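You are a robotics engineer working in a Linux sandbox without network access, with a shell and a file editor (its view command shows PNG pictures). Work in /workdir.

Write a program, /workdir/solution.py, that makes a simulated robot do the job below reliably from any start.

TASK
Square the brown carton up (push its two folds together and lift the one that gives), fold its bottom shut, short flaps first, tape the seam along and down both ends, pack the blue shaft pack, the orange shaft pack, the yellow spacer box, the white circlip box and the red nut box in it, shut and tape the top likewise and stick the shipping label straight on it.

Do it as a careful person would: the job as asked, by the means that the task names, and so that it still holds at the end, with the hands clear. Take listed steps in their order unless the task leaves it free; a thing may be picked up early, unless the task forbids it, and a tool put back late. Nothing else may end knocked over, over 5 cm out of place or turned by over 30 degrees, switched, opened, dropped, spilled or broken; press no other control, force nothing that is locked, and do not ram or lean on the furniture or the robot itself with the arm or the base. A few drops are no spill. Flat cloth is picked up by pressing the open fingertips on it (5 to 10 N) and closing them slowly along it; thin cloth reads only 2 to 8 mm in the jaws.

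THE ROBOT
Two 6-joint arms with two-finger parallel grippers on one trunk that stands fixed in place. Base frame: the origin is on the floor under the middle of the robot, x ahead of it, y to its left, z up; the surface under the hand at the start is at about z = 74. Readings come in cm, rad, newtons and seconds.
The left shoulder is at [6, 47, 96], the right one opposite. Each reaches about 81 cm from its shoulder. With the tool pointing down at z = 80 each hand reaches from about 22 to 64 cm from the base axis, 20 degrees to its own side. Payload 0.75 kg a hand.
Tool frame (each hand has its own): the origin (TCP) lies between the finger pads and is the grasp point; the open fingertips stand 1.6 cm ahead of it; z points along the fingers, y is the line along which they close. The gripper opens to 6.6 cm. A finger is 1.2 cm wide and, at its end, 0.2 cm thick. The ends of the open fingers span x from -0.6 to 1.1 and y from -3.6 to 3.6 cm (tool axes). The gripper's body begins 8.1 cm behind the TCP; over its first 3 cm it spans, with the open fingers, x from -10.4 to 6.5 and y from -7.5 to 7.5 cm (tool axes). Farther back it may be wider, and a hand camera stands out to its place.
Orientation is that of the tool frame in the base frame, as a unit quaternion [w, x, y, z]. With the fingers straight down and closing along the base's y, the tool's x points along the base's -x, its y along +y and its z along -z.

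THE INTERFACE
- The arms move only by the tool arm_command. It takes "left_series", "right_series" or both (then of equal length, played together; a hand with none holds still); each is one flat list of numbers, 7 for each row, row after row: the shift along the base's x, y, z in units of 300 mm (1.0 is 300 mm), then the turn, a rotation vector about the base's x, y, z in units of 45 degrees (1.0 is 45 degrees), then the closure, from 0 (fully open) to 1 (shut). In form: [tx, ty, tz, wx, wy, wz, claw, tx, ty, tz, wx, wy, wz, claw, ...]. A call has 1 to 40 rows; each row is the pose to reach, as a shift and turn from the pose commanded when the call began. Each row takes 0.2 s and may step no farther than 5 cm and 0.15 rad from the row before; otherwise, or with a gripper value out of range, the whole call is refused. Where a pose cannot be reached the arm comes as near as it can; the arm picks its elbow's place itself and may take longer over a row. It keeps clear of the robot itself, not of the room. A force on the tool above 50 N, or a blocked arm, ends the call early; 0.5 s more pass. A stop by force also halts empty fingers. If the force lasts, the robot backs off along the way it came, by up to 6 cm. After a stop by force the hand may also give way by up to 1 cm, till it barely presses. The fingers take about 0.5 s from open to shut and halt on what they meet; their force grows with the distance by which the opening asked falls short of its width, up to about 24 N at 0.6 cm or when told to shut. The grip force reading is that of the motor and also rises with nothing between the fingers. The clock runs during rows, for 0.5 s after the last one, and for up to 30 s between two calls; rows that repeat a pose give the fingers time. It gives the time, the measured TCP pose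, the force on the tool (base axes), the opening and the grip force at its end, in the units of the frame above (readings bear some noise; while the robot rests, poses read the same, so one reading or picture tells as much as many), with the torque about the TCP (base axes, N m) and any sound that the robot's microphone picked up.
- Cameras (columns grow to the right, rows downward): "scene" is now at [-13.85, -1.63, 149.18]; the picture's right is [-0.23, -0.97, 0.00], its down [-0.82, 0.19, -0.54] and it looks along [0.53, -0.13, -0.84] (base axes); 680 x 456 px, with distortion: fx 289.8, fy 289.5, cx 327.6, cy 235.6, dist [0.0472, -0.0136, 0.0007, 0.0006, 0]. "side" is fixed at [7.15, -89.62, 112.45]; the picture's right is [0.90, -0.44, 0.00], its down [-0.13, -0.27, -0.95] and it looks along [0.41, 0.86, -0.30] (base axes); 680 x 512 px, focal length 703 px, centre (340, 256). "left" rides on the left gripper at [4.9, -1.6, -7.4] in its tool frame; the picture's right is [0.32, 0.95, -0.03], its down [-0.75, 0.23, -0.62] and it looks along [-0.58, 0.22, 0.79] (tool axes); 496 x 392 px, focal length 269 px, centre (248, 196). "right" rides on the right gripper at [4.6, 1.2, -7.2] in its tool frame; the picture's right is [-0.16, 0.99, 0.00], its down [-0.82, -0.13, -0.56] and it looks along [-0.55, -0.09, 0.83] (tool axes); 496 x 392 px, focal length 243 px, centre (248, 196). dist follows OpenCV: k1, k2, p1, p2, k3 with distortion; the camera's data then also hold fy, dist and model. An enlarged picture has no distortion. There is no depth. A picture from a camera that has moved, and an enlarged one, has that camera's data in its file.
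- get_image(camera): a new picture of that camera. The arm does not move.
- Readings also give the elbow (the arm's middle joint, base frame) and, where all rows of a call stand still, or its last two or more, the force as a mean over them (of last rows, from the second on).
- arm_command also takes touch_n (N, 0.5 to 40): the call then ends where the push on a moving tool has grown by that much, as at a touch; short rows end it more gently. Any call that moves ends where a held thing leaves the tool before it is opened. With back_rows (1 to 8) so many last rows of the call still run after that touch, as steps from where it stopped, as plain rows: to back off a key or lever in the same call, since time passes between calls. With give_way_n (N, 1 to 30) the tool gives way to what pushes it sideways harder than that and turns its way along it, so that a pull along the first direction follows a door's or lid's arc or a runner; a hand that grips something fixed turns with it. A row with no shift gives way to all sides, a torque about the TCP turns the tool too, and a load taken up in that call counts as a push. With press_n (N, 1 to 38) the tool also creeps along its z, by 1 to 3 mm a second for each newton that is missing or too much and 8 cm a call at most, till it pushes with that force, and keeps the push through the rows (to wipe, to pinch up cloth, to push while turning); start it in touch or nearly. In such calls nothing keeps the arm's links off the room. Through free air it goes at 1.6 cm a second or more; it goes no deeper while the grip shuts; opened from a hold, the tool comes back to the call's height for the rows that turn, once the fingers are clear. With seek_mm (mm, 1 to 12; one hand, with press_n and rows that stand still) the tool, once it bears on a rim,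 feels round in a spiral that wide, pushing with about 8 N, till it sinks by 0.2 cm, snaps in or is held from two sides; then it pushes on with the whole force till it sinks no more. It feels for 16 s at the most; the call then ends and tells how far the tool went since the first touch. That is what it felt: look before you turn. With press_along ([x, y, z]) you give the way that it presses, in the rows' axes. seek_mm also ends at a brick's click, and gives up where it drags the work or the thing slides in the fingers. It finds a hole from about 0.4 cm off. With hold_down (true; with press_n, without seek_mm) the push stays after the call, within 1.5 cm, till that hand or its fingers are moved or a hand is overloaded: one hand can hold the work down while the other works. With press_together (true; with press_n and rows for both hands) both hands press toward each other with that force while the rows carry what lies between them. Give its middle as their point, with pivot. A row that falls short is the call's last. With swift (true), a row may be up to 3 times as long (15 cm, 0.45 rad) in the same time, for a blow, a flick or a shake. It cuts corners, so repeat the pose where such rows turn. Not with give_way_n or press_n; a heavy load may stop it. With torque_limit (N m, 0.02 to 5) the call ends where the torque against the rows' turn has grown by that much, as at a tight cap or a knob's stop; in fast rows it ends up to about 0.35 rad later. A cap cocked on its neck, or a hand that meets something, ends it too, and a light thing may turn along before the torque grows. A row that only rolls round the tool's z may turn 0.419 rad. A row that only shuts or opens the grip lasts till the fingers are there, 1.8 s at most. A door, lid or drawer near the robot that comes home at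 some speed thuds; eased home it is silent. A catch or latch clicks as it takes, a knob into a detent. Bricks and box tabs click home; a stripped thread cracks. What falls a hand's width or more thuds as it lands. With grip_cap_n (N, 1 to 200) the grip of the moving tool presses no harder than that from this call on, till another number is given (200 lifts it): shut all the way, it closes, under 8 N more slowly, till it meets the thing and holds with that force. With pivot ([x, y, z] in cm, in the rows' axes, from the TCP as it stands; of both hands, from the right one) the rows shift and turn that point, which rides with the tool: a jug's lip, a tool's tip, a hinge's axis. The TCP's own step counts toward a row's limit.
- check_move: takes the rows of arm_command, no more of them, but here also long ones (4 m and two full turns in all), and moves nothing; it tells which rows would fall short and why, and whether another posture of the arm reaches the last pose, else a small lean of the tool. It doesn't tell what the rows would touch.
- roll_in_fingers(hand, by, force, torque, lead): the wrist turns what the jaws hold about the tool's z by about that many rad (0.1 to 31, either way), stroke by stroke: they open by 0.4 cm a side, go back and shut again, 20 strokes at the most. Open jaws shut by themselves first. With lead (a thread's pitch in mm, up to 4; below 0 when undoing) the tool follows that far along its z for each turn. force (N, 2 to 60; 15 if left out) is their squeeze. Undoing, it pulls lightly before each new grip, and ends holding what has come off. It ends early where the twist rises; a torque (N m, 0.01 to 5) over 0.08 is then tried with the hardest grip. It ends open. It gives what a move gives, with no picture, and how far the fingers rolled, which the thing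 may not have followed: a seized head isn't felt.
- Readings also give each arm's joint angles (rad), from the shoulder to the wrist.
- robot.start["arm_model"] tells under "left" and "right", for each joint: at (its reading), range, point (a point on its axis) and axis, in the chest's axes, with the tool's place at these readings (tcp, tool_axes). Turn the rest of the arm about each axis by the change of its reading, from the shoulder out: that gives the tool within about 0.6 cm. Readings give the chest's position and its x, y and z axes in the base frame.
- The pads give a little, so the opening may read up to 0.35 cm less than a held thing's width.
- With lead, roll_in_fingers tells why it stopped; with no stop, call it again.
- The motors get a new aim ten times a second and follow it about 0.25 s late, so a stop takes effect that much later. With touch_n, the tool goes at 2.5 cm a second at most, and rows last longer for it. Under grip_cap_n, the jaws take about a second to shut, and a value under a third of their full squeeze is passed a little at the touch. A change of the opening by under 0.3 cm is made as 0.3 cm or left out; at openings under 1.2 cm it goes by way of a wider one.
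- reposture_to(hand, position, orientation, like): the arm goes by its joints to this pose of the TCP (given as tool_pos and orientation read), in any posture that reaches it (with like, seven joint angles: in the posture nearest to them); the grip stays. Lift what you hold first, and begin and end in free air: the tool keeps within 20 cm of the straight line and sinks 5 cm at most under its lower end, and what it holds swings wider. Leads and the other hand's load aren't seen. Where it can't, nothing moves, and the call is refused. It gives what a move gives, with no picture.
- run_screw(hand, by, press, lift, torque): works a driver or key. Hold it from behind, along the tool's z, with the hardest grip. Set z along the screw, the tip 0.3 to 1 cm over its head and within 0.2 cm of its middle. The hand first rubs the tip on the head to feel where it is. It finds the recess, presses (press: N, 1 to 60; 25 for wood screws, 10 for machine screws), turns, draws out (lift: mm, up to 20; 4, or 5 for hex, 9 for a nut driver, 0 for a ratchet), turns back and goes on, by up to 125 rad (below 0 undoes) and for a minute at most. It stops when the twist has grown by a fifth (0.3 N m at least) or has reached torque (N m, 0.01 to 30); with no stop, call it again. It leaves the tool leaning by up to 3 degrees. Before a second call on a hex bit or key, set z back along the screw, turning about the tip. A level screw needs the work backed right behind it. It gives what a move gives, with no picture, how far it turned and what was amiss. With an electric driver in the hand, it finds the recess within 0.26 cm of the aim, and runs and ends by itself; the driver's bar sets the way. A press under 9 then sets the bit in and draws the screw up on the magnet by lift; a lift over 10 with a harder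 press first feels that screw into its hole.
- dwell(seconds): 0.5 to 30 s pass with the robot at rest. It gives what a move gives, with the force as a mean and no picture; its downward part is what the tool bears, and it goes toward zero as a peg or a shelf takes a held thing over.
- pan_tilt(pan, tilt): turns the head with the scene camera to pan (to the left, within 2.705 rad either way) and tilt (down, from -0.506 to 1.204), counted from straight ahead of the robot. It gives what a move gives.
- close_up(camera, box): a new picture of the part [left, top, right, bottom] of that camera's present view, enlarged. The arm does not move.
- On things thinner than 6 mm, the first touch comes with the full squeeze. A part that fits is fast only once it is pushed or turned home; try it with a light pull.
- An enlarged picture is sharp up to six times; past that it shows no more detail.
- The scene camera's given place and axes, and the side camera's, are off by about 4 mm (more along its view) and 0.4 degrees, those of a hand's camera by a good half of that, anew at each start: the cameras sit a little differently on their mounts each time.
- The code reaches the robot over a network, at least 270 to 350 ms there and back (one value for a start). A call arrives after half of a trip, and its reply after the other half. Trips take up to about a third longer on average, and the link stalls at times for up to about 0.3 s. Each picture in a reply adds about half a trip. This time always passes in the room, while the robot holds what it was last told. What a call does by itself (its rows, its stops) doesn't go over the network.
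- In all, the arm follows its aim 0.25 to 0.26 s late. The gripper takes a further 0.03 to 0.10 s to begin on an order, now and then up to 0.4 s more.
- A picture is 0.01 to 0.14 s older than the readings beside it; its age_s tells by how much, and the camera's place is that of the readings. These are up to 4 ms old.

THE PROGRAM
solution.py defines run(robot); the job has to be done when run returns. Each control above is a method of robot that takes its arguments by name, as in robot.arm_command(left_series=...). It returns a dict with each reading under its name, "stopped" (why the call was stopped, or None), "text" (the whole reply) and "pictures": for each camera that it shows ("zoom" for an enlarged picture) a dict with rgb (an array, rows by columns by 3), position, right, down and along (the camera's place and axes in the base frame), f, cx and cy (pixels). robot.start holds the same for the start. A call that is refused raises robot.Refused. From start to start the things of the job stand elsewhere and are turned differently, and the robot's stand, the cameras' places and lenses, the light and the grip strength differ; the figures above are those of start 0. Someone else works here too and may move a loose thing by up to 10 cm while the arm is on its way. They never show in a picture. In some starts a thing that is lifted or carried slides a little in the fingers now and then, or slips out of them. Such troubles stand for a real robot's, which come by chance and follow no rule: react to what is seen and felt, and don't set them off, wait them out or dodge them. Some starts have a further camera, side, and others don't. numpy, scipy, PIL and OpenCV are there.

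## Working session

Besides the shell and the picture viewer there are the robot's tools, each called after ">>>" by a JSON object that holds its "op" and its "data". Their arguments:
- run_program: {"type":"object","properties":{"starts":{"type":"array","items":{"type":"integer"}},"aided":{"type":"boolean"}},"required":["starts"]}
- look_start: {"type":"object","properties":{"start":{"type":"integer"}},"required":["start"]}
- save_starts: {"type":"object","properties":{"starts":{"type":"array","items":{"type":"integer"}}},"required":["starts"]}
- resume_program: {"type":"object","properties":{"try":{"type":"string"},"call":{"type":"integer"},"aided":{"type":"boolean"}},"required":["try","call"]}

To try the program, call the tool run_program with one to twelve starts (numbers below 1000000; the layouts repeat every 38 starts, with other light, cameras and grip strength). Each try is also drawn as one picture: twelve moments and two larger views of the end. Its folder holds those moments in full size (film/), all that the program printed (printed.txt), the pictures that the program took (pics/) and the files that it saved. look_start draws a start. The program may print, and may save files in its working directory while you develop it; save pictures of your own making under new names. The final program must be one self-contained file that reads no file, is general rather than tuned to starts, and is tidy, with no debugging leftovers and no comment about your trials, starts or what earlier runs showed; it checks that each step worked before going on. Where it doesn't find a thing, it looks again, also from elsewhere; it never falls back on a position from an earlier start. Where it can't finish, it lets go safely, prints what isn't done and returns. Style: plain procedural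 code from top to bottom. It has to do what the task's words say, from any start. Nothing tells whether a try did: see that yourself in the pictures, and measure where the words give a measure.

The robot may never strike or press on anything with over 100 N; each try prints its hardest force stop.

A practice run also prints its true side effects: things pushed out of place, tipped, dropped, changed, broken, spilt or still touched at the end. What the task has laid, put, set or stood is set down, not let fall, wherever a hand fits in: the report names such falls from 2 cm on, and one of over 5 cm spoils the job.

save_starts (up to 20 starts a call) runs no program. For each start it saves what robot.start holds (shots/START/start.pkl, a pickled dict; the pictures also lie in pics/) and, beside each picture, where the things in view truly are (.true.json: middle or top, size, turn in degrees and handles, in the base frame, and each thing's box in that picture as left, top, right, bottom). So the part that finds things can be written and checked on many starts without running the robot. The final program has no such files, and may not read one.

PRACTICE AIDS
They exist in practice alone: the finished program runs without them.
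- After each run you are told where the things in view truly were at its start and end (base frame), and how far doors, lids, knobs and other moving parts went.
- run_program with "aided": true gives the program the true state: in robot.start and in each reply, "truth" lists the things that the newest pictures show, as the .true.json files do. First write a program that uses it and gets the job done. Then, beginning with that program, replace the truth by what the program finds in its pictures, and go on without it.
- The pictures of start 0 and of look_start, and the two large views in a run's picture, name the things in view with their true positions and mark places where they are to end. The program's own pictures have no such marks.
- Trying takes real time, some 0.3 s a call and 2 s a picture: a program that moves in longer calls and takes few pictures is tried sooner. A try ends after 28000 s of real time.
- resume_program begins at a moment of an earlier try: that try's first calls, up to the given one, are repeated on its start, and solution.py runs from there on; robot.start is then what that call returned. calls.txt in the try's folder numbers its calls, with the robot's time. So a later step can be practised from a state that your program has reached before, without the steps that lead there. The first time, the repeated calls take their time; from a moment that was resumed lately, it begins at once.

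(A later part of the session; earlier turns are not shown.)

>>> {"op": "run_program", "data": {"starts": [84941,201755,289338,558968,558662,462800,720417,339760,422341,673300,171087,712549]}}

```text
start 84941: the program ran to its end; ended at 1863 s after 779 calls; force stops 0; side effects: none; picture: runs/151_start84941/film.png
truly, at the start (base frame, cm): brown carton middle [38.9, -7.7, 74.3], turned -100.0 degrees; blue shaft pack middle [60.5, -25.2, 75.3], turned -102.0 degrees; brown carton inside top [34.5, -6.9, 82.5], turned -100.0 degrees; orange shaft pack middle [56.6, -3.4, 75.3], turned -100.0 degrees; yellow spacer box middle [35.9, 28.7, 75.8], turned 153.0 degrees; white circlip box middle [49.7, 10.1, 75.9], turned -41.0 degrees; red nut box middle [65.8, 12.0, 75.8], turned -27.0 degrees; shipping label middle [54.2, 23.1, 81.5], turned -100.0 degrees; brown carton back wall middle [36.1, -23.4, 75.3], turned to 178.0 degrees (shut 90.0, open 0.0); brown carton back top flap middle [45.1, -25.0, 75.3], turned to 0.0 degrees (shut 90.0, open 0.0); brown carton back bottom flap middle [27.1, -21.8, 75.3], turned to 0.0 degrees (shut 90.0, open 0.0); brown carton front top flap middle [47.9, -9.2, 74.3], turned to 0.0 degrees (shut 90.0, open 0.0); brown carton left wall middle [39.9, -2.2, 75.0], turned to 2.0 degrees (shut 90.0, open 0.0); brown carton front bottom flap middle [29.9, -6.1, 74.3], turned to 0.0 degrees (shut 90.0, open 0.0); brown carton left top flap middle [48.5, -3.8, 75.0], turned to 0.0 degrees (shut 90.0, open 0.0); brown carton left bottom flap middle [31.2, -0.7, 75.0], turned to 0.0 degrees (shut 90.0, open 0.0)
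truly, at the end (base frame, cm): brown carton middle [44.0, -11.9, 79.4], turned -52.0 degrees; blue shaft pack middle [39.5, -15.2, 76.3], turned -52.0 degrees; brown carton inside top [37.6, -16.9, 74.9], turned -52.0 degrees; orange shaft pack middle [35.7, -18.4, 76.4], turned -52.0 degrees; yellow spacer box middle [43.3, -23.3, 79.6], turned -51.0 degrees; white circlip box middle [32.7, -10.1, 79.6], turned -52.0 degrees; red nut box middle [37.7, -17.0, 79.7], turned -52.0 degrees; shipping label middle [40.7, -14.5, 84.6], turned -141.0 degrees; red tape gun middle [34.7, -51.9, 76.8], turned 7.0 degrees
truly, parts that move: brown carton back wall turns from 90 (shut) to 0 (open) degrees: 178 at the start, 45 to 178 on the way, 89.1 at the end; brown carton back top flap turns from 90 (shut) to 0 (open) degrees: 0 at the start, -10.5 to 90.3 on the way, 90.1 at the end; brown carton back bottom flap turns from 90 (shut) to 0 (open) degrees: 0 at the start, 0 to 90.3 on the way, 90 at the end; brown carton front top flap turns from 90 (shut) to 0 (open) degrees: 0 at the start, -10.5 to 90.3 on the way, 90.2 at the end; brown carton left wall turns from 90 (shut) to 0 (open) degrees: 2 at the start, 2 to 99.4 on the way, 90.9 at the end; brown carton front bottom flap turns from 90 (shut) to 0 (open) degrees: 0 at the start, 0 to 90.3 on the way, 90 at the end; brown carton left top flap turns from 90 (shut) to 0 (open) degrees: 0 at the start, -15.1 to 105.1 on the way, 89.9 at the end; brown carton left bottom flap turns from 90 (shut) to 0 (open) degrees: 0 at the start, -15.9 to 105.5 on the way, 89.7 at the end
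Trouble in making room: the red nut box is too heavy at this reach.

start 201755: the program ran to its end; ended at 1759 s after 717 calls; force stops 0; side effects: none; picture: runs/151_start201755/film.png
truly, at the start (base frame, cm): brown carton middle [41.9, -8.0, 73.9], turned -89.0 degrees; blue shaft pack middle [61.2, 15.3, 74.9], turned -100.0 degrees; brown carton inside top [37.4, -8.1, 82.1], turned -89.0 degrees; orange shaft pack middle [62.0, -18.4, 74.9], turned 91.0 degrees; yellow spacer box middle [29.4, 11.2, 75.6], turned 25.0 degrees; white circlip box middle [35.4, 31.5, 75.5], turned -34.0 degrees; red nut box middle [38.9, 17.2, 75.5], turned -65.0 degrees; shipping label middle [47.7, 28.5, 81.1], turned -88.0 degrees; brown carton front bottom flap middle [32.8, -8.2, 73.9], turned to 0.0 degrees (shut 90.0, open 0.0); brown carton left bottom flap middle [33.0, -2.7, 74.6], turned to 0.0 degrees (shut 90.0, open 0.0); label feeder middle [50.3, 28.6, 77.3], turned -88.0 degrees; brown carton back bottom flap middle [33.2, -24.2, 74.9], turned to 0.0 degrees (shut 90.0, open 0.0); brown carton left wall middle [41.8, -2.4, 74.6], turned to 2.0 degrees (shut 90.0, open 0.0); brown carton back wall middle [42.3, -23.9, 74.9], turned to 178.0 degrees (shut 90.0, open 0.0); brown carton right bottom flap middle [33.7, -29.7, 74.2], turned to -0.0 degrees (shut 90.0, open 0.0); brown carton left top flap middle [50.5, -2.2, 74.6], turned to 0.0 degrees (shut 90.0, open 0.0)
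truly, at the end (base frame, cm): brown carton middle [44.1, -12.6, 79.0], turned -52.0 degrees; blue shaft pack middle [35.4, -19.1, 75.9], turned -53.0 degrees; brown carton inside top [37.6, -17.6, 74.5], turned -52.0 degrees; orange shaft pack middle [39.6, -15.7, 75.9], turned 130.0 degrees; yellow spacer box middle [42.9, -24.6, 79.2], turned -53.0 degrees; white circlip box middle [32.4, -10.9, 79.2], turned -53.0 degrees; red nut box middle [37.8, -17.8, 79.2], turned 128.0 degrees; shipping label middle [40.4, -15.0, 84.2], turned -142.0 degrees
truly, parts that move: brown carton front bottom flap turns from 90 (shut) to 0 (open) degrees: 0 at the start, -0.6 to 90.3 on the way, 90 at the end; brown carton left bottom flap turns from 90 (shut) to 0 (open) degrees: 0 at the start, -16.2 to 105.3 on the way, 89.7 at the end; brown carton back bottom flap turns from 90 (shut) to 0 (open) degrees: 0 at the start, -0.8 to 90.3 on the way, 90 at the end; brown carton left wall turns from 90 (shut) to 0 (open) degrees: 2 at the start, 2 to 99.2 on the way, 91.9 at the end; brown carton back wall turns from 90 (shut) to 0 (open) degrees: 178 at the start, 45 to 178 on the way, 88.1 at the end; brown carton right bottom flap turns from 90 (shut) to 0 (open) degrees: -0 at the start, -10 to 110 on the way, 89.7 at the end; brown carton left top flap turns from 90 (shut) to 0 (open) degrees: 0 at the start, -15.5 to 104.1 on the way, 90 at the end; brown carton front top flap turns from 90 (shut) to 0 (open) degrees: 0 at the start, -10.5 to 90.3 on the way, 90.3 at the end
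Trouble in packing the orange shaft pack: stopped in row 6 (right hand): the held thing left the tool; the commanded pose is now the measured one.

start 289338: the program ran to its end; ended at 806 s after 335 calls; force stops 0; side effects: none; picture: runs/151_start289338/film.png
truly, at the start (base frame, cm): brown carton middle [35.9, -2.7, 74.3], turned -94.0 degrees; blue shaft pack middle [57.8, -25.1, 75.3], turned -98.0 degrees; brown carton inside top [31.5, -2.4, 82.5], turned -94.0 degrees; orange shaft pack middle [67.7, 14.0, 75.3], turned 170.0 degrees; yellow spacer box middle [52.2, 26.2, 75.8], turned 72.0 degrees; white circlip box middle [33.4, 34.5, 75.8], turned -105.0 degrees; red nut box middle [48.3, 16.9, 75.8], turned -128.0 degrees; shipping label middle [64.1, 26.7, 81.4], turned -105.0 degrees; brown carton left wall middle [36.3, 2.8, 75.0], turned to 2.0 degrees (shut 90.0, open 0.0); brown carton front bottom flap middle [26.8, -2.1, 74.3], turned to 0.0 degrees (shut 90.0, open 0.0); brown carton left bottom flap middle [27.5, 3.4, 75.0], turned to 0.0 degrees (shut 90.0, open 0.0); brown carton front top flap middle [45.0, -3.3, 74.3], turned to 0.0 degrees (shut 90.0, open 0.0); brown carton back wall middle [34.9, -18.6, 75.3], turned to 178.0 degrees (shut 90.0, open 0.0); brown carton left top flap middle [45.0, 2.3, 75.0], turned to 0.0 degrees (shut 90.0, open 0.0); brown carton back bottom flap middle [25.8, -18.1, 75.3], turned to 0.0 degrees (shut 90.0, open 0.0); brown carton back top flap middle [44.0, -19.2, 75.3], turned to 0.0 degrees (shut 90.0, open 0.0)
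truly, at the end (base frame, cm): brown carton middle [29.9, -2.2, 87.3], turned -39.0 degrees; blue shaft pack middle [57.8, -25.1, 75.3], turned -98.0 degrees; brown carton inside top [35.0, 4.2, 91.7], turned -39.0 degrees; orange shaft pack middle [67.7, 14.0, 75.3], turned 170.0 degrees; yellow spacer box middle [52.2, 26.2, 75.8], turned 72.0 degrees; white circlip box middle [33.4, 34.5, 75.8], turned -105.0 degrees; red nut box middle [31.4, 25.7, 75.8], turned 89.0 degrees; shipping label middle [64.1, 26.7, 81.4], turned -105.0 degrees; red tape gun middle [42.0, -47.8, 76.8], turned -30.0 degrees
truly, parts that move: brown carton left wall turns from 90 (shut) to 0 (open) degrees: 2 at the start, 2 to 99.5 on the way, 90.3 at the end; brown carton front bottom flap turns from 90 (shut) to 0 (open) degrees: 0 at the start, 0 to 15.1 on the way, 4.5 at the end; brown carton left bottom flap turns from 90 (shut) to 0 (open) degrees: 0 at the start, -15.8 to 101.7 on the way, 83.8 at the end; brown carton front top flap turns from 90 (shut) to 0 (open) degrees: 0 at the start, 0 to 1.1 on the way, 0.9 at the end; brown carton back wall turns from 90 (shut) to 0 (open) degrees: 178 at the start, 45 to 178 on the way, 89.7 at the end; brown carton left top flap turns from 90 (shut) to 0 (open) degrees: 0 at the start, 0 to 0 on the way, -0 at the end; brown carton back bottom flap turns from 90 (shut) to 0 (open) degrees: 0 at the start, 0 to 14.8 on the way, 5.8 at the end; brown carton back top flap turns from 90 (shut) to 0 (open) degrees: 0 at the start, 0 to 1 on the way, 0.9 at the end
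Trouble in shutting and taping its bottom: stopped in row 14 (left hand): the arm was blocked (hand on something outside); the commanded pose is now the measured one.
Trouble in shutting and taping its bottom: the carton is not as expected.
Trouble in shutting and taping its bottom: the carton is not as expected.
Trouble in shutting and taping its bottom: the carton is not as expected.
Trouble in shutting and taping its bottom: the carton is not as expected.
Trouble in shutting and taping its bottom: the carton is not as expected.

start 558968: the program ran to its end; ended at 1920 s after 790 calls; force stops 0; side effects: none; picture: runs/151_start558968/film.png
truly, at the start (base frame, cm): brown carton middle [39.4, -7.4, 74.7], turned -94.0 degrees; blue shaft pack middle [66.0, -14.9, 75.8], turned 107.0 degrees; brown carton inside top [35.0, -7.1, 82.9], turned -94.0 degrees; orange shaft pack middle [66.0, 17.5, 75.8], turned 0.0 degrees; yellow spacer box middle [42.8, 18.3, 76.4], turned -54.0 degrees; white circlip box middle [48.0, 26.4, 76.4], turned 93.0 degrees; red nut box middle [32.9, 30.2, 76.4], turned 121.0 degrees; shipping label middle [58.0, 26.8, 81.9], turned -82.0 degrees; brown carton left bottom flap middle [31.1, -1.3, 75.4], turned to 0.0 degrees (shut 90.0, open 0.0); brown carton left wall middle [39.8, -1.9, 75.4], turned to 2.0 degrees (shut 90.0, open 0.0); brown carton front bottom flap middle [30.3, -6.8, 74.7], turned to 0.0 degrees (shut 90.0, open 0.0); brown carton left top flap middle [48.5, -2.4, 75.4], turned to 0.0 degrees (shut 90.0, open 0.0); brown carton front top flap middle [48.5, -8.0, 74.7], turned to 0.0 degrees (shut 90.0, open 0.0); brown carton back bottom flap middle [29.3, -22.7, 75.7], turned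 to 0.0 degrees (shut 90.0, open 0.0); brown carton back wall middle [38.4, -23.3, 75.7], turned to 178.0 degrees (shut 90.0, open 0.0); label feeder middle [60.5, 27.2, 78.1], turned -82.0 degrees
truly, at the end (base frame, cm): brown carton middle [43.8, -12.1, 79.8], turned -52.0 degrees; blue shaft pack middle [35.0, -18.8, 76.7], turned 127.0 degrees; brown carton inside top [37.3, -17.1, 75.3], turned -52.0 degrees; orange shaft pack middle [39.4, -15.2, 76.7], turned -52.0 degrees; yellow spacer box middle [42.9, -23.6, 80.1], turned 129.0 degrees; white circlip box middle [32.3, -10.3, 80.1], turned 128.0 degrees; red nut box middle [37.4, -17.2, 80.1], turned -52.0 degrees; shipping label middle [40.5, -14.6, 85.0], turned -141.0 degrees
truly, parts that move: brown carton left bottom flap turns from 90 (shut) to 0 (open) degrees: 0 at the start, -15.8 to 105 on the way, 89.7 at the end; brown carton left wall turns from 90 (shut) to 0 (open) degrees: 2 at the start, 2 to 99 on the way, 91.7 at the end; brown carton front bottom flap turns from 90 (shut) to 0 (open) degrees: 0 at the start, -3.1 to 90.3 on the way, 90 at the end; brown carton left top flap turns from 90 (shut) to 0 (open) degrees: 0 at the start, -15.4 to 104.2 on the way, 89.9 at the end; brown carton front top flap turns from 90 (shut) to 0 (open) degrees: 0 at the start, -10.8 to 90.3 on the way, 90.2 at the end; brown carton back bottom flap turns from 90 (shut) to 0 (open) degrees: 0 at the start, -4.4 to 90.3 on the way, 90 at the end; brown carton back wall turns from 90 (shut) to 0 (open) degrees: 178 at the start, 45 to 178 on the way, 88.3 at the end; brown carton back top flap turns from 90 (shut) to 0 (open) degrees: 0 at the start, -10.6 to 90.3 on the way, 90.2 at the end
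Trouble in shutting and taping its bottom: the short flaps do not fold in.

start 558662: the program ran to its end; ended at 1707 s after 722 calls; force stops 0; side effects: none; picture: runs/151_start558662/film.png
truly, at the start (base frame, cm): brown carton middle [36.4, -19.2, 74.4], turned -114.0 degrees; blue shaft pack middle [60.4, -13.1, 75.4], turned -114.0 degrees; brown carton inside top [32.3, -17.4, 82.5], turned -114.0 degrees; orange shaft pack middle [56.2, -41.7, 75.4], turned 79.0 degrees; yellow spacer box middle [48.9, 0.3, 76.1], turned -44.0 degrees; white circlip box middle [45.9, 14.1, 76.0], turned 115.0 degrees; red nut box middle [35.3, 10.8, 76.0], turned 37.0 degrees; shipping label middle [60.3, 12.0, 81.5], turned -109.0 degrees; brown carton back wall middle [30.0, -33.9, 75.3], turned to 178.0 degrees (shut 90.0, open 0.0); brown carton left bottom flap middle [30.6, -10.7, 75.0], turned to 0.0 degrees (shut 90.0, open 0.0); brown carton back top flap middle [38.3, -37.5, 75.3], turned to 0.0 degrees (shut 90.0, open 0.0); brown carton front top flap middle [44.8, -22.9, 74.4], turned to 0.0 degrees (shut 90.0, open 0.0); brown carton back bottom flap middle [21.6, -30.2, 75.3], turned to 0.0 degrees (shut 90.0, open 0.0); brown carton left wall middle [38.6, -14.2, 75.0], turned to 2.0 degrees (shut 90.0, open 0.0); brown carton left top flap middle [46.6, -17.7, 75.0], turned to 0.0 degrees (shut 90.0, open 0.0); brown carton front bottom flap middle [28.0, -15.6, 74.4], turned to 0.0 degrees (shut 90.0, open 0.0)
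truly, at the end (base frame, cm): brown carton middle [43.6, -11.8, 79.4], turned -51.0 degrees; blue shaft pack middle [35.0, -18.5, 76.3], turned -52.0 degrees; brown carton inside top [37.2, -16.9, 75.0], turned -51.0 degrees; orange shaft pack middle [39.3, -15.3, 76.3], turned -52.0 degrees; yellow spacer box middle [31.7, -10.3, 79.7], turned 129.0 degrees; white circlip box middle [42.7, -23.6, 79.7], turned -50.0 degrees; red nut box middle [37.1, -17.1, 79.7], turned -51.0 degrees; shipping label middle [40.2, -14.6, 84.7], turned -140.0 degrees; red tape gun middle [42.5, -65.5, 76.9], turned 20.0 degrees
truly, parts that move: brown carton back wall turns from 90 (shut) to 0 (open) degrees: 178 at the start, 45 to 178 on the way, 88.6 at the end; brown carton left bottom flap turns from 90 (shut) to 0 (open) degrees: 0 at the start, -14.4 to 102.9 on the way, 89.7 at the end; brown carton back top flap turns from 90 (shut) to 0 (open) degrees: 0 at the start, -10.1 to 90.3 on the way, 90.1 at the end; brown carton front top flap turns from 90 (shut) to 0 (open) degrees: 0 at the start, -10.1 to 90.3 on the way, 90.2 at the end; brown carton back bottom flap turns from 90 (shut) to 0 (open) degrees: 0 at the start, 0 to 90.3 on the way, 90 at the end; brown carton left wall turns from 90 (shut) to 0 (open) degrees: 2 at the start, 2 to 100.1 on the way, 91.4 at the end; brown carton left top flap turns from 90 (shut) to 0 (open) degrees: 0 at the start, -14.8 to 102.8 on the way, 89.9 at the end; brown carton front bottom flap turns from 90 (shut) to 0 (open) degrees: 0 at the start, 0 to 90.3 on the way, 90 at the end

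start 462800: the program ran to its end; ended at 1692 s after 709 calls; force stops 0; side effects: none; picture: runs/151_start462800/film.png
truly, at the start (base frame, cm): brown carton middle [45.5, -17.2, 74.3], turned -94.0 degrees; blue shaft pack middle [63.4, -13.1, 75.3], turned -90.0 degrees; brown carton inside top [41.1, -16.9, 82.5], turned -94.0 degrees; orange shaft pack middle [63.2, -40.7, 75.3], turned -93.0 degrees; yellow spacer box middle [49.8, 1.6, 75.8], turned 168.0 degrees; white circlip box middle [47.2, 13.4, 75.7], turned 176.0 degrees; red nut box middle [34.3, 17.7, 75.7], turned 33.0 degrees; shipping label middle [57.4, 15.1, 81.5], turned -94.0 degrees; brown carton front bottom flap middle [36.4, -16.6, 74.3], turned to 0.0 degrees (shut 90.0, open 0.0); brown carton back bottom flap middle [35.3, -32.5, 75.3], turned to 0.0 degrees (shut 90.0, open 0.0); brown carton left bottom flap middle [37.2, -11.1, 75.0], turned to 0.0 degrees (shut 90.0, open 0.0); brown carton back wall middle [44.4, -33.1, 75.3], turned to 178.0 degrees (shut 90.0, open 0.0); brown carton left wall middle [45.9, -11.7, 75.0], turned to 2.0 degrees (shut 90.0, open 0.0); brown carton front top flap middle [54.6, -17.8, 74.3], turned to 0.0 degrees (shut 90.0, open 0.0); brown carton back top flap middle [53.5, -33.8, 75.3], turned to 0.0 degrees (shut 90.0, open 0.0); brown carton left top flap middle [54.6, -12.3, 75.0], turned to 0.0 degrees (shut 90.0, open 0.0)
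truly, at the end (base frame, cm): brown carton middle [46.0, -11.9, 79.4], turned -52.0 degrees; blue shaft pack middle [41.8, -15.2, 76.3], turned -53.0 degrees; brown carton inside top [39.6, -16.9, 74.9], turned -52.0 degrees; orange shaft pack middle [37.5, -18.3, 76.3], turned 128.0 degrees; yellow spacer box middle [34.5, -10.1, 79.4], turned 128.0 degrees; white circlip box middle [44.6, -23.5, 79.4], turned -52.0 degrees; red nut box middle [39.5, -17.0, 79.4], turned -52.0 degrees; shipping label middle [42.5, -14.5, 84.6], turned -141.0 degrees; red tape gun middle [47.4, -58.9, 76.8], turned -48.0 degrees
truly, parts that move: brown carton front bottom flap turns from 90 (shut) to 0 (open) degrees: 0 at the start, -0.2 to 90.3 on the way, 90 at the end; brown carton back bottom flap turns from 90 (shut) to 0 (open) degrees: 0 at the start, -0.4 to 90.3 on the way, 90 at the end; brown carton left bottom flap turns from 90 (shut) to 0 (open) degrees: 0 at the start, -14.2 to 102.9 on the way, 89.7 at the end; brown carton back wall turns from 90 (shut) to 0 (open) degrees: 178 at the start, 45 to 178 on the way, 88.1 at the end; brown carton left wall turns from 90 (shut) to 0 (open) degrees: 2 at the start, 2 to 99.4 on the way, 91.9 at the end; brown carton front top flap turns from 90 (shut) to 0 (open) degrees: 0 at the start, -8.8 to 90.3 on the way, 90.2 at the end; brown carton back top flap turns from 90 (shut) to 0 (open) degrees: 0 at the start, -10.1 to 90.3 on the way, 90.1 at the end; brown carton left top flap turns from 90 (shut) to 0 (open) degrees: 0 at the start, -15.2 to 102 on the way, 89.9 at the end
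Trouble in making room: the white circlip box was moved.

start 720417: the program ran to its end; ended at 1791 s after 762 calls; force stops 0; side effects: none; picture: runs/151_start720417/film.png
truly, at the start (base frame, cm): brown carton middle [41.9, -8.0, 73.9], turned -89.0 degrees; blue shaft pack middle [61.2, 15.3, 74.9], turned -100.0 degrees; brown carton inside top [37.4, -8.1, 82.1], turned -89.0 degrees; orange shaft pack middle [62.0, -18.4, 74.9], turned 91.0 degrees; yellow spacer box middle [29.4, 11.2, 75.6], turned 25.0 degrees; white circlip box middle [35.4, 31.5, 75.5], turned -34.0 degrees; red nut box middle [38.9, 17.2, 75.5], turned -65.0 degrees; shipping label middle [47.7, 28.5, 81.1], turned -88.0 degrees; brown carton front bottom flap middle [32.8, -8.2, 73.9], turned to 0.0 degrees (shut 90.0, open 0.0); brown carton left bottom flap middle [33.0, -2.7, 74.6], turned to 0.0 degrees (shut 90.0, open 0.0); brown carton left wall middle [41.8, -2.5, 74.6], turned to 2.0 degrees (shut 90.0, open 0.0); brown carton back bottom flap middle [33.1, -24.2, 74.9], turned to 0.0 degrees (shut 90.0, open 0.0); brown carton back wall middle [42.3, -23.9, 74.9], turned to 178.0 degrees (shut 90.0, open 0.0); label feeder middle [50.3, 28.6, 77.3], turned -88.0 degrees; brown carton front top flap middle [51.0, -7.7, 73.9], turned to 0.0 degrees (shut 90.0, open 0.0); brown carton left top flap middle [50.5, -2.2, 74.6], turned to 0.0 degrees (shut 90.0, open 0.0)
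truly, at the end (base frame, cm): brown carton middle [44.1, -12.3, 79.0], turned -52.0 degrees; blue shaft pack middle [35.4, -19.0, 75.9], turned -55.0 degrees; brown carton inside top [37.6, -17.3, 74.5], turned -52.0 degrees; orange shaft pack middle [39.7, -15.9, 75.9], turned 129.0 degrees; yellow spacer box middle [43.0, -24.2, 79.2], turned -52.0 degrees; white circlip box middle [32.5, -10.7, 79.2], turned -52.0 degrees; red nut box middle [37.6, -17.7, 79.2], turned 128.0 degrees; shipping label middle [40.7, -15.1, 84.2], turned -141.0 degrees
truly, parts that move: brown carton front bottom flap turns from 90 (shut) to 0 (open) degrees: 0 at the start, -0.9 to 90.3 on the way, 90 at the end; brown carton left bottom flap turns from 90 (shut) to 0 (open) degrees: 0 at the start, -13.5 to 104.4 on the way, 89.7 at the end; brown carton left wall turns from 90 (shut) to 0 (open) degrees: 2 at the start, 2 to 100.3 on the way, 90.6 at the end; brown carton back bottom flap turns from 90 (shut) to 0 (open) degrees: 0 at the start, -0.9 to 90.3 on the way, 90 at the end; brown carton back wall turns from 90 (shut) to 0 (open) degrees: 178 at the start, 45 to 178 on the way, 89.4 at the end; brown carton front top flap turns from 90 (shut) to 0 (open) degrees: 0 at the start, -10.9 to 90.3 on the way, 90.3 at the end; brown carton left top flap turns from 90 (shut) to 0 (open) degrees: 0 at the start, -15 to 106.5 on the way, 90 at the end; brown carton right bottom flap turns from 90 (shut) to 0 (open) degrees: -0 at the start, -14 to 109.8 on the way, 89.7 at the end

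start 339760: the program ran to its end; ended at 1599 s after 666 calls; force stops 0; side effects: none; picture: runs/151_start339760/film.png
truly, at the start (base frame, cm): brown carton middle [39.2, -3.6, 73.5], turned -78.0 degrees; blue shaft pack middle [64.4, 8.8, 74.5], turned -94.0 degrees; brown carton inside top [34.9, -4.5, 81.7], turned -78.0 degrees; orange shaft pack middle [62.0, -21.5, 74.5], turned -94.0 degrees; yellow spacer box middle [35.0, 24.2, 75.1], turned -111.0 degrees; white circlip box middle [44.2, 35.8, 75.1], turned 123.0 degrees; red nut box middle [46.3, 18.8, 75.2], turned 29.0 degrees; shipping label middle [60.5, 33.8, 80.7], turned -114.0 degrees; brown carton left bottom flap middle [29.5, 0.0, 74.2], turned to 0.0 degrees (shut 90.0, open 0.0); brown carton front bottom flap middle [30.3, -5.5, 73.5], turned to 0.0 degrees (shut 90.0, open 0.0); brown carton left wall middle [38.1, 1.8, 74.2], turned to 2.0 degrees (shut 90.0, open 0.0); brown carton back bottom flap middle [33.6, -21.1, 74.5], turned to 0.0 degrees (shut 90.0, open 0.0); brown carton left top flap middle [46.6, 3.6, 74.2], turned to 0.0 degrees (shut 90.0, open 0.0); brown carton back wall middle [42.6, -19.2, 74.5], turned to 178.0 degrees (shut 90.0, open 0.0); label feeder middle [62.9, 32.7, 76.9], turned -114.0 degrees; brown carton front top flap middle [48.1, -1.7, 73.5], turned to 0.0 degrees (shut 90.0, open 0.0)
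truly, at the end (base frame, cm): brown carton middle [43.8, -11.5, 78.6], turned -53.0 degrees; blue shaft pack middle [34.7, -18.0, 75.5], turned -53.0 degrees; brown carton inside top [37.3, -16.4, 74.1], turned -53.0 degrees; orange shaft pack middle [39.0, -14.9, 75.5], turned -53.0 degrees; yellow spacer box middle [42.4, -23.2, 78.8], turned -53.0 degrees; white circlip box middle [32.3, -9.5, 78.8], turned -53.0 degrees; red nut box middle [37.2, -16.6, 78.8], turned -53.0 degrees; shipping label middle [40.2, -13.9, 83.8], turned -142.0 degrees
truly, parts that move: brown carton left bottom flap turns from 90 (shut) to 0 (open) degrees: 0 at the start, -14.7 to 101.6 on the way, 89.7 at the end; brown carton front bottom flap turns from 90 (shut) to 0 (open) degrees: 0 at the start, 0 to 90.3 on the way, 90 at the end; brown carton left wall turns from 90 (shut) to 0 (open) degrees: 2 at the start, 2 to 98.6 on the way, 91.9 at the end; brown carton back bottom flap turns from 90 (shut) to 0 (open) degrees: 0 at the start, -0.4 to 90.3 on the way, 90 at the end; brown carton left top flap turns from 90 (shut) to 0 (open) degrees: 0 at the start, -14.8 to 101.8 on the way, 89.9 at the end; brown carton back wall turns from 90 (shut) to 0 (open) degrees: 178 at the start, 45 to 178 on the way, 88.1 at the end; brown carton front top flap turns from 90 (shut) to 0 (open) degrees: 0 at the start, -9.4 to 90.3 on the way, 90.2 at the end; brown carton right bottom flap turns from 90 (shut) to 0 (open) degrees: -0 at the start, -15.3 to 105.8 on the way, 89.7 at the end

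start 422341: the program ran to its end; ended at 1594 s after 648 calls; force stops 0; side effects: none; picture: runs/151_start422341/film.png
truly, at the start (base frame, cm): brown carton middle [44.7, 4.1, 74.8], turned -97.0 degrees; blue shaft pack middle [65.1, 14.7, 75.8], turned -92.0 degrees; brown carton inside top [40.3, 4.7, 83.0], turned -97.0 degrees; orange shaft pack middle [65.3, -16.9, 75.8], turned -92.0 degrees; yellow spacer box middle [43.5, 27.1, 76.3], turned 31.0 degrees; white circlip box middle [44.1, 39.6, 76.3], turned 73.0 degrees; red nut box middle [53.8, 29.4, 76.3], turned 66.0 degrees; shipping label middle [64.6, 38.2, 81.9], turned -81.0 degrees; brown carton back bottom flap middle [33.5, -10.6, 75.7], turned to 0.0 degrees (shut 90.0, open 0.0); brown carton right bottom flap middle [33.2, -16.1, 75.1], turned to -0.0 degrees (shut 90.0, open 0.0); brown carton front bottom flap middle [35.6, 5.3, 74.8], turned to 0.0 degrees (shut 90.0, open 0.0); brown carton back wall middle [42.6, -11.8, 75.7], turned to 178.0 degrees (shut 90.0, open 0.0); brown carton left bottom flap middle [36.7, 10.7, 75.5], turned to 0.0 degrees (shut 90.0, open 0.0); brown carton right wall middle [41.9, -17.2, 75.1], turned to 2.0 degrees (shut 90.0, open 0.0); brown carton left wall middle [45.4, 9.6, 75.5], turned to 2.0 degrees (shut 90.0, open 0.0); brown carton back top flap middle [51.7, -12.9, 75.7], turned to 0.0 degrees (shut 90.0, open 0.0)
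truly, at the end (base frame, cm): brown carton middle [45.4, -12.5, 79.8], turned -52.0 degrees; blue shaft pack middle [36.6, -19.1, 76.7], turned -53.0 degrees; brown carton inside top [39.0, -17.5, 75.4], turned -52.0 degrees; orange shaft pack middle [40.9, -15.7, 76.7], turned -50.0 degrees; yellow spacer box middle [44.5, -24.2, 80.0], turned 128.0 degrees; white circlip box middle [33.9, -10.7, 80.0], turned 128.0 degrees; red nut box middle [39.1, -17.5, 80.0], turned -52.0 degrees; shipping label middle [42.0, -15.2, 85.1], turned -141.0 degrees
truly, parts that move: brown carton back bottom flap turns from 90 (shut) to 0 (open) degrees: 0 at the start, -1.5 to 90.3 on the way, 90 at the end; brown carton right bottom flap turns from 90 (shut) to 0 (open) degrees: -0 at the start, -10.2 to 111 on the way, 89.7 at the end; brown carton front bottom flap turns from 90 (shut) to 0 (open) degrees: 0 at the start, -1.5 to 90.3 on the way, 90 at the end; brown carton back wall turns from 90 (shut) to 0 (open) degrees: 178 at the start, 45 to 178 on the way, 87.9 at the end; brown carton left bottom flap turns from 90 (shut) to 0 (open) degrees: 0 at the start, -15.4 to 101.8 on the way, 89.7 at the end; brown carton right wall turns from 90 (shut) to 0 (open) degrees: 2 at the start, 2 to 135 on the way, 92.1 at the end; brown carton left wall turns from 90 (shut) to 0 (open) degrees: 2 at the start, 2 to 100.4 on the way, 92.1 at the end; brown carton back top flap turns from 90 (shut) to 0 (open) degrees: 0 at the start, -9.8 to 90.3 on the way, 90.1 at the end

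start 673300: the program ran to its end; ended at 1746 s after 714 calls; force stops 0; side effects: none; picture: runs/151_start673300/film.png
truly, at the start (base frame, cm): brown carton middle [39.2, -8.8, 74.1], turned -98.0 degrees; blue shaft pack middle [53.8, -28.6, 75.1], turned 76.0 degrees; brown carton inside top [34.8, -8.2, 82.2], turned -98.0 degrees; orange shaft pack middle [56.3, -2.3, 75.1], turned 97.0 degrees; yellow spacer box middle [40.4, 16.8, 75.7], turned -105.0 degrees; white circlip box middle [30.8, 16.8, 75.7], turned -12.0 degrees; red nut box middle [33.7, 31.6, 75.7], turned 114.0 degrees; shipping label middle [51.5, 27.3, 81.2], turned -106.0 degrees; brown carton front bottom flap middle [30.2, -7.5, 74.1], turned to 0.0 degrees (shut 90.0, open 0.0); brown carton left bottom flap middle [31.3, -2.1, 74.7], turned to 0.0 degrees (shut 90.0, open 0.0); brown carton left wall middle [40.0, -3.3, 74.7], turned to 2.0 degrees (shut 90.0, open 0.0); brown carton left top flap middle [48.6, -4.5, 74.7], turned to 0.0 degrees (shut 90.0, open 0.0); brown carton back bottom flap middle [28.0, -23.4, 75.0], turned to 0.0 degrees (shut 90.0, open 0.0); brown carton front top flap middle [48.3, -10.0, 74.1], turned to 0.0 degrees (shut 90.0, open 0.0); brown carton back wall middle [37.1, -24.6, 75.0], turned to 178.0 degrees (shut 90.0, open 0.0); brown carton back top flap middle [46.1, -25.8, 75.0], turned to 0.0 degrees (shut 90.0, open 0.0)
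truly, at the end (base frame, cm): brown carton middle [43.0, -12.4, 79.1], turned -53.0 degrees; blue shaft pack middle [39.0, -15.5, 76.0], turned -54.0 degrees; brown carton inside top [36.5, -17.4, 74.7], turned -53.0 degrees; orange shaft pack middle [34.4, -18.8, 76.0], turned 127.0 degrees; yellow spacer box middle [31.5, -10.8, 79.4], turned -52.0 degrees; white circlip box middle [41.9, -24.4, 79.4], turned -53.0 degrees; red nut box middle [36.7, -17.7, 79.4], turned 128.0 degrees; shipping label middle [39.6, -15.3, 84.4], turned -141.0 degrees; red tape gun middle [35.9, -54.2, 76.6], turned 62.0 degrees
truly, parts that move: brown carton front bottom flap turns from 90 (shut) to 0 (open) degrees: 0 at the start, -8.4 to 90.3 on the way, 90 at the end; brown carton left bottom flap turns from 90 (shut) to 0 (open) degrees: 0 at the start, -14.9 to 103.1 on the way, 89.7 at the end; brown carton left wall turns from 90 (shut) to 0 (open) degrees: 2 at the start, 2 to 97.8 on the way, 90.2 at the end; brown carton left top flap turns from 90 (shut) to 0 (open) degrees: 0 at the start, -15.6 to 102.5 on the way, 89.9 at the end; brown carton back bottom flap turns from 90 (shut) to 0 (open) degrees: 0 at the start, -11 to 90.3 on the way, 90 at the end; brown carton front top flap turns from 90 (shut) to 0 (open) degrees: 0 at the start, -9.4 to 90.3 on the way, 90.2 at the end; brown carton back wall turns from 90 (shut) to 0 (open) degrees: 178 at the start, 45 to 178 on the way, 89.8 at the end; brown carton back top flap turns from 90 (shut) to 0 (open) degrees: 0 at the start, -10.7 to 90.3 on the way, 90.1 at the end
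Trouble in shutting and taping its bottom: the short flaps do not fold in.

start 171087: the program ran to its end; ended at 1795 s after 756 calls; force stops 0; side effects: none; picture: runs/151_start171087/film.png
truly, at the start (base frame, cm): brown carton middle [38.9, -7.7, 74.3], turned -100.0 degrees; blue shaft pack middle [60.5, -25.2, 75.3], turned -102.0 degrees; brown carton inside top [34.5, -6.9, 82.5], turned -100.0 degrees; orange shaft pack middle [56.6, -3.4, 75.3], turned -100.0 degrees; yellow spacer box middle [35.9, 28.7, 75.8], turned 153.0 degrees; white circlip box middle [49.7, 10.0, 75.9], turned -41.0 degrees; red nut box middle [65.8, 12.0, 75.8], turned -27.0 degrees; shipping label middle [54.2, 23.1, 81.5], turned -100.0 degrees; brown carton front bottom flap middle [29.9, -6.1, 74.3], turned to 0.0 degrees (shut 90.0, open 0.0); brown carton left bottom flap middle [31.2, -0.7, 75.0], turned to 0.0 degrees (shut 90.0, open 0.0); brown carton left wall middle [39.9, -2.2, 75.0], turned to 2.0 degrees (shut 90.0, open 0.0); brown carton back wall middle [36.1, -23.4, 75.3], turned to 178.0 degrees (shut 90.0, open 0.0); brown carton back bottom flap middle [27.1, -21.8, 75.3], turned to 0.0 degrees (shut 90.0, open 0.0); brown carton front top flap middle [47.9, -9.3, 74.3], turned to 0.0 degrees (shut 90.0, open 0.0); brown carton left top flap middle [48.5, -3.8, 75.0], turned to 0.0 degrees (shut 90.0, open 0.0); brown carton back top flap middle [45.1, -25.0, 75.3], turned to 0.0 degrees (shut 90.0, open 0.0)
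truly, at the end (base frame, cm): brown carton middle [43.6, -11.7, 79.4], turned -53.0 degrees; blue shaft pack middle [39.3, -15.1, 76.3], turned -52.0 degrees; orange shaft pack middle [34.9, -18.3, 76.3], turned -52.0 degrees; yellow spacer box middle [32.3, -10.0, 79.5], turned 127.0 degrees; white circlip box middle [42.4, -23.8, 79.5], turned 127.0 degrees; red nut box middle [37.1, -16.9, 79.5], turned -52.0 degrees; shipping label middle [40.3, -14.4, 84.6], turned -141.0 degrees; red tape gun middle [34.8, -51.9, 76.8], turned 7.0 degrees
truly, parts that move: brown carton front bottom flap turns from 90 (shut) to 0 (open) degrees: 0 at the start, 0 to 90.3 on the way, 90 at the end; brown carton left bottom flap turns from 90 (shut) to 0 (open) degrees: 0 at the start, -14.3 to 104 on the way, 89.7 at the end; brown carton left wall turns from 90 (shut) to 0 (open) degrees: 2 at the start, 2 to 97.4 on the way, 89.7 at the end; brown carton back wall turns from 90 (shut) to 0 (open) degrees: 178 at the start, 45 to 178 on the way, 90.3 at the end; brown carton back bottom flap turns from 90 (shut) to 0 (open) degrees: 0 at the start, 0 to 90.3 on the way, 90 at the end; brown carton front top flap turns from 90 (shut) to 0 (open) degrees: 0 at the start, -9.3 to 90.3 on the way, 90.2 at the end; brown carton left top flap turns from 90 (shut) to 0 (open) degrees: 0 at the start, -17 to 104.1 on the way, 89.9 at the end; brown carton back top flap turns from 90 (shut) to 0 (open) degrees: 0 at the start, -9.7 to 90.3 on the way, 90.1 at the end
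Trouble in packing the orange shaft pack: the orange shaft pack is too heavy at this reach.
Trouble in packing the yellow spacer box: stopped in row 4 (left hand): the held thing left the tool; the commanded pose is now the measured one.

start 712549: the program ran to its end; ended at 1930 s after 802 calls; force stops 0; side effects: none; picture: runs/151_start712549/film.png
truly, at the start (base frame, cm): brown carton middle [38.9, -7.7, 74.3], turned -100.0 degrees; blue shaft pack middle [60.5, -25.2, 75.3], turned -102.0 degrees; brown carton inside top [34.5, -6.9, 82.5], turned -100.0 degrees; orange shaft pack middle [56.6, -3.4, 75.3], turned -100.0 degrees; yellow spacer box middle [35.9, 28.7, 75.8], turned 153.0 degrees; white circlip box middle [49.7, 10.0, 75.9], turned -41.0 degrees; red nut box middle [65.8, 12.0, 75.8], turned -27.0 degrees; shipping label middle [54.2, 23.1, 81.5], turned -100.0 degrees; label feeder middle [56.8, 22.7, 77.7], turned -100.0 degrees; brown carton back bottom flap middle [27.1, -21.8, 75.3], turned to 0.0 degrees (shut 90.0, open 0.0); brown carton back wall middle [36.1, -23.4, 75.3], turned to 178.0 degrees (shut 90.0, open 0.0); brown carton front bottom flap middle [29.9, -6.1, 74.3], turned to 0.0 degrees (shut 90.0, open 0.0); brown carton left bottom flap middle [31.2, -0.7, 75.0], turned to 0.0 degrees (shut 90.0, open 0.0); brown carton left wall middle [39.9, -2.2, 75.0], turned to 2.0 degrees (shut 90.0, open 0.0); brown carton right bottom flap middle [26.5, -27.3, 74.6], turned to -0.0 degrees (shut 90.0, open 0.0); brown carton back top flap middle [45.1, -25.0, 75.3], turned to 0.0 degrees (shut 90.0, open 0.0)
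truly, at the end (base frame, cm): brown carton middle [43.7, -11.7, 79.4], turned -51.0 degrees; blue shaft pack middle [39.4, -15.0, 76.3], turned -51.0 degrees; brown carton inside top [37.3, -16.8, 74.9], turned -51.0 degrees; orange shaft pack middle [35.3, -18.1, 76.3], turned -51.0 degrees; yellow spacer box middle [42.7, -23.6, 79.5], turned -51.0 degrees; white circlip box middle [32.0, -10.0, 79.5], turned -51.0 degrees; red nut box middle [37.3, -16.9, 79.5], turned -52.0 degrees; shipping label middle [40.4, -14.1, 84.6], turned -140.0 degrees; red tape gun middle [34.9, -51.8, 76.8], turned 8.0 degrees
truly, parts that move: brown carton back bottom flap turns from 90 (shut) to 0 (open) degrees: 0 at the start, 0 to 90.3 on the way, 90 at the end; brown carton back wall turns from 90 (shut) to 0 (open) degrees: 178 at the start, 45 to 178 on the way, 88 at the end; brown carton front bottom flap turns from 90 (shut) to 0 (open) degrees: 0 at the start, 0 to 90.3 on the way, 90 at the end; brown carton left bottom flap turns from 90 (shut) to 0 (open) degrees: 0 at the start, -16 to 103.8 on the way, 89.7 at the end; brown carton left wall turns from 90 (shut) to 0 (open) degrees: 2 at the start, 2 to 98.6 on the way, 92 at the end; brown carton right bottom flap turns from 90 (shut) to 0 (open) degrees: -0 at the start, -14.9 to 109.7 on the way, 89.7 at the end; brown carton back top flap turns from 90 (shut) to 0 (open) degrees: 0 at the start, -9.6 to 90.3 on the way, 90.1 at the end; brown carton right wall turns from 90 (shut) to 0 (open) degrees: 2 at the start, 2 to 135 on the way, 92 at the end
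Trouble in making room: the red nut box is too heavy at this reach.
Trouble in packing the red nut box: the red nut box has not come along.
```

```bash
cd /workdir && cp -r prog prog_151 && grep -n -E 'CKPT|Trouble|TROUBLE|RETRY|STEP' runs/151_start289338/log.txt | tail -30 | cut -c1-200; grep -h behind runs/151_*/log.txt | awk '{print $NF}' | sort -n | tr '\n' ' '; cat prog/h_shut.py
```

```text
15:138 CKPT making room t 267.10 cpu 28.22
30:163 CKPT squaring the carton up t 331.20 cpu 31.08
43:194 CKPT standing it on its top t 414.20 cpu 41.14
52:205 CKPT laying the tape gun ready t 454.30 cpu 43.75
59:218 CKPT bringing the carton to the taping place t 486.30 cpu 44.62
68:229 CKPT shutting and taping its bottom t 508.40 cpu 45.51
73:236 CKPT creased t 535.70 cpu 48.95
82:249 RETRY finger caught
86:252 RETRY finger caught
87:253 TROUBLE stopped in row 14 (left hand): the arm was blocked (hand on something outside); the commanded pose is now the measured one (seal:2157 fold_shut:1759 draw_long_flaps_over:1690 along:1508
88:253 CKPT trouble t 573.90 cpu 53.07
92:270 TROUBLE the carton is not as expected (seal:2146 tape_on_top_and_left_end:2119 see_standing:1479 fit_carton:1235)
93:270 CKPT trouble t 604.80 cpu 73.36
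97:283 TROUBLE the carton is not as expected (seal:2146 tape_on_top_and_left_end:2119 see_standing:1479 fit_carton:1235)
98:283 CKPT trouble t 640.80 cpu 93.74
102:296 TROUBLE the carton is not as expected (seal:2146 tape_on_top_and_left_end:2119 see_standing:1479 fit_carton:1235)
103:296 CKPT trouble t 677.00 cpu 113.59
107:309 TROUBLE the carton is not as expected (seal:2146 tape_on_top_and_left_end:2119 see_standing:1479 fit_carton:1235)
108:309 CKPT trouble t 712.60 cpu 133.90
112:322 TROUBLE the carton is not as expected (seal:2146 tape_on_top_and_left_end:2119 see_standing:1479 fit_carton:1235)
113:322 CKPT trouble t 748.80 cpu 153.77
117:335 TROUBLE the carton is not as expected (seal:2146 tape_on_top_and_left_end:2119 see_standing:1479 fit_carton:1235)
118:335 CKPT trouble t 784.60 cpu 174.55
119:335 CRASH Trouble the carton is not as expected (job:2980 run:2876 dev_trouble:2969 run:2872 seal:2146 tape_on_top_and_left_end:2119 see_standing:1479 fit_carton:1235)
120:335 CKPT end t 784.60 cpu 174.55
0.00 0.01 0.01 0.01 0.01 0.01 0.02 0.02 0.02 0.02 0.03 0.03 0.03 0.03 0.04 0.05 0.05 0.05 0.06 0.07 0.07 0.07 0.08 0.09 0.10 0.10 0.10 0.11 0.11 0.11 0.13 0.13 0.13 0.14 0.15 0.17 0.21 0.21 0.22 0.31 0.34 0.34 0.45 0.49 1.10 2.84 3.03 3.14 # ------------------------------------------------------------------ folding the flaps

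def on_carton(tip, fingers, opening, hand="right"):
    """A pose that is given in the carton's own frame; for the left hand, turned by half a turn about the carton's middle."""
    middle, axes, _ = things[CARTON]
    axes = axes @ turn(Z, 180 * (hand == "left"))
    return middle + axes @ tip, axes @ fingers, opening


def with_both(pose, rows, **how):
    """Moves both hands through pose(hand, *row) for each of the rows."""
    move(**how, **{hand: [pose(hand, *row) for row in rows] for hand in HANDS})


def slanted_routes(pose, slants, rows, hands=HANDS):
    """{hand: poses} through pose(hand, slant, *row), at the first of the slants with which that arm has room."""
    def route(hand, slant):
        return [pose(hand, slant, *row) for row in rows]

    return {hand: route(*most_room(hand, [(hand, slant) for slant in slants], route, AT_WORK, 0.3)[1]) for hand in hands}


def behind_short_flap(hand, slant, angle, back=0.0):
    """A pose with both fingertips on the outside of a short flap.

    While it is steep, the pads bear on it high up, so that the carton cannot slip sideways and fold flat between the hands.
    """
    tip = turn(Y, -angle) @ [np.interp(angle, [45, 90], [0.3, 0.7]), 0, np.interp(angle, [55, 90], [6.3, 5])]
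    fingers = tool(lean(-X, np.interp(angle, [-20, 0, 22, 45], [slant, 73, 58, slant])), x=-Z)
    return on_carton([END + back, 0, HINGE_HEIGHTS[1]] + tip, fingers, 5.6, hand)


def inside_flap(hand, slant, outward, angle, up=0.0):
    """A pose with the fingertips on the inside of a flap that leans out by this angle."""
    c, s = cos_sin(angle)
    return on_carton(outward * (CARTON_HALF - 0.9 + 6 * s) + (4.9 + 6 * c + up) * Z, tool(lean(-X, slant), x=X), 0, hand)


def astride_long_flap(hand, roll, opening, up, back=0.0, aside=3.2):
    """A pose with one finger outside a long flap and the other, whose place is given, over the short flap beside it."""
    fingers = turn(Y, 62) @ turn(Z, -roll) @ tool(-Z, x=X)
    return on_carton([END - 4.3 + back, -aside, HINGE_HEIGHTS[1] + up] + opening / 2 * fingers[:, 1], fingers, opening, hand)


def astride_seam(hand, slant, up, opening=5.0, aside=0.0):
    """A pose with a fingertip over each long flap: for the right hand near the middle, for the left one at its end."""
    return on_carton([4 if hand == "right" else 11, -aside, CARTON_HALF[2] + 0.3 + up], tool(lean(-X, slant), x=X), opening, hand)


def bend_flaps_outward(*ways):
    """Bends the short flaps (X) or the long ones (-Y) outward: opposite ones at once, so that the pushes balance."""
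    rows = [(ways[0], -30, 5)] + [(way, angle) for way in ways for angle in (-25, 0, 20, 36, 37, 36, 10, -25)] + [(ways[-1], -25, 5)]
    along(come_to_carton(lambda: slanted_routes(inside_flap, (35, 43, 50, 58, 65), rows)), 1, None, step=0.9)


def crease_short_flaps():
    """Folds both short flaps in at once. They spring back half way. A long flap that leans inward would block them."""
    if max(world["upper flaps"][::2]) > 3.5:
        bend_flaps_outward(-Y)
        see_standing(np.where([1, 0, 1, 0], -10, world["upper flaps"]))
    rows = [(-20, 2.5), (-20, 0.5)] + [(angle,) for angle in (0, 22, 45, 70, 90, 110, 80, 45)] + [(45, 6)]
    routes = come_to_carton(lambda: slanted_routes(behind_short_flap, (50, 44, 56, 38), rows))
    near, _, far, _ = world["upper flaps"]
    along(routes, 1, -3, step=0.8)
    blocked = max(map(held_up_by, HANDS)) > 2
    look("scene"); angles("shorts"); show("creased")  # dev
    along(routes, -3, None, step=1.2)
    world["upper flaps"] = (min(near, 3), 55, min(far, 3), 55)
    if blocked:
        raise Trouble("the short flaps do not fold in")


def drawing_over_route(hand):
    """Poses that take a hand astride its long flap: from above or, if that leans inward already, from the end."""
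    angle = world["upper flaps"][2 * (hand == "left")]
    if angle > 15:
        rows = [(48, 6.6, up, back) for up, back in ((1.4, 8), (1.2, 4), (1.2, 0))]
    else:
        rows = [(20, 6.6, up, back, 4.6 - 0.11 * np.clip(angle, -25, 3)) for up, back in ((4.3, 7.5), (4.3, 2), (3.2, 0))]
        rows += [(20, 6.6, -0.8), (35, 6.6, -0.3)]
    return [astride_long_flap(hand, *row) for row in rows + [(48, 6.6, 0, 0, 3.7), (62, 6.6, 0.2, 0, 3.6), (80, 6.6, 0.3)]]


def draw_long_flaps_over():
    """Each hand holds a short flap down with one finger, and draws a long flap over it with the other.

    The push eases as the jaws close, or the lower finger would dig into the card.
    """
    routes = come_to_carton(lambda: {hand: drawing_over_route(hand) for hand in HANDS})
    along(routes, 1, 4, step=1.2)
    exert(left=-26 * Z, right=-26 * Z)
    along(routes, 4, None, step=1, swing=3.5, push={hand: things[CARTON][1] @ [0, -5 * SIDE[hand], -26] for hand in HANDS})
    show("rolled"); look("scene"); angles()  # dev
    for _ in range(3):
        with_both(astride_long_flap, [(80, opening, 0.3) for opening in (6.6, 4.6, 2.2)], step=0.3, hold=3, push=dict.fromkeys(HANDS, -14 * Z))
        show("closed")  # dev
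        see_standing((70, 90, 70, 90), spread=3)
        if max(reading(hand, "width") for hand in HANDS) < 2.75:
            return
        with_both(astride_long_flap, [(80, 6.6, 0.3)], step=0.3, push=dict.fromkeys(HANDS, -26 * Z))
    raise Trouble("the long flaps do not come over the short ones")


def leave_long_flap(hand, opening, rolls=(80, 45, 20)):
    """Draws a hand out toward the carton's end.

    A finger that has caught in the card stays behind or takes the carton along. It comes free when it is rolled.
    """
    def route(roll):
        return [astride_long_flap(hand, roll, opening, up, back) for up, back in ((0.35, 0), (opening / 8.5, 0), (0.75, 2.5), (1.2, 8))]

    for roll in rolls:
        move(step=0.4, swing=4, hold=1, push={hand: 0 * Z}, **{hand: route(roll)[:1]})
        move(step=1, **{hand: route(roll)[1:3]})
        with contextlib.suppress(Trouble):
            see_standing(world["upper flaps"], (45, 88, 68, 90), (68, 88, 68, 90))
        behind = abs((pose_now(hand)[0] - route(roll)[2][0]) @ things[CARTON][1][:, 0])
        show("leaving", [hand]); note("behind", hand, behind)  # dev
        if behind < 1.2:
            break
        note("RETRY finger caught")  # dev
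    move(step=1, **{hand: route(roll)[3:]})


def press_long_flaps_down():
    """The right hand takes both long flaps over from above, and presses them shut once the left hand is out."""
    leave_long_flap("right", 6.6)
    see_standing((40, 88, 68, 90), (30, 86, 65, 90), (-25, 86, 68, 90))
    if world["upper flaps"][0] < 20:
        raise Trouble("the near flap has not come over")
    route = [astride_seam("right", 45, up, 6.6, aside) for up, aside in ((10, 3.5), (6, 3), (5.2, 0), (1.5, -0.2))]
    travel("right", route)
    move(step=0.8, right=route[1:])
    look("scene"); angles("astride"); show("astride", ["right"])  # dev
    leave_long_flap("left", 4.5)
    look("scene"); angles("fork out")  # dev
    move(step=0.5, right=[astride_seam("right", 45, 0.5, 6.6), astride_seam("right", 45, 0, 6.6)])
    exert(right=-12 * Z)
    show("held", ["right"])  # dev
    if held_up_by("right") > 1.2:
        raise Trouble("the flaps do not go down")
    see_shut()


def hold_shut():
    """The left hand's pads hold the long flaps and the carton down."""
    routes = come_to_carton(lambda: slanted_routes(astride_seam, (17, 19, 22, 26, 32), [(4,), (-0.1,)], ["left"]), see_shut)
    along(routes, 1, None, step=0.8)
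    exert(left=-22 * Z)
    show("held", ["left"])  # dev


def fold_shut():
    """Folds the short flaps in and the long ones over them. The left hand stays and holds these down."""
    if world["upper flaps"][2] > 72:
        return hold_shut()
    if max(world["upper flaps"][::2]) <= 15:
        crease_short_flaps()
    ckpt("creased")  # dev
    try:
        draw_long_flaps_over()
        ckpt()  # dev
        press_long_flaps_down()
    except Trouble:
        for hand in HANDS[::-1]:
            if length(pose_now(hand)[0] - astride_long_flap(hand, 60, 5, 0, 1.5)[0]) < 4:
                leave_long_flap(hand, 6.6, (45, 20))
        raise
    hold_shut()
    exert(right=0 * Z)
    move(right=[shifted("right", 5 * Z)])
    park("right")
    see_shut()
```

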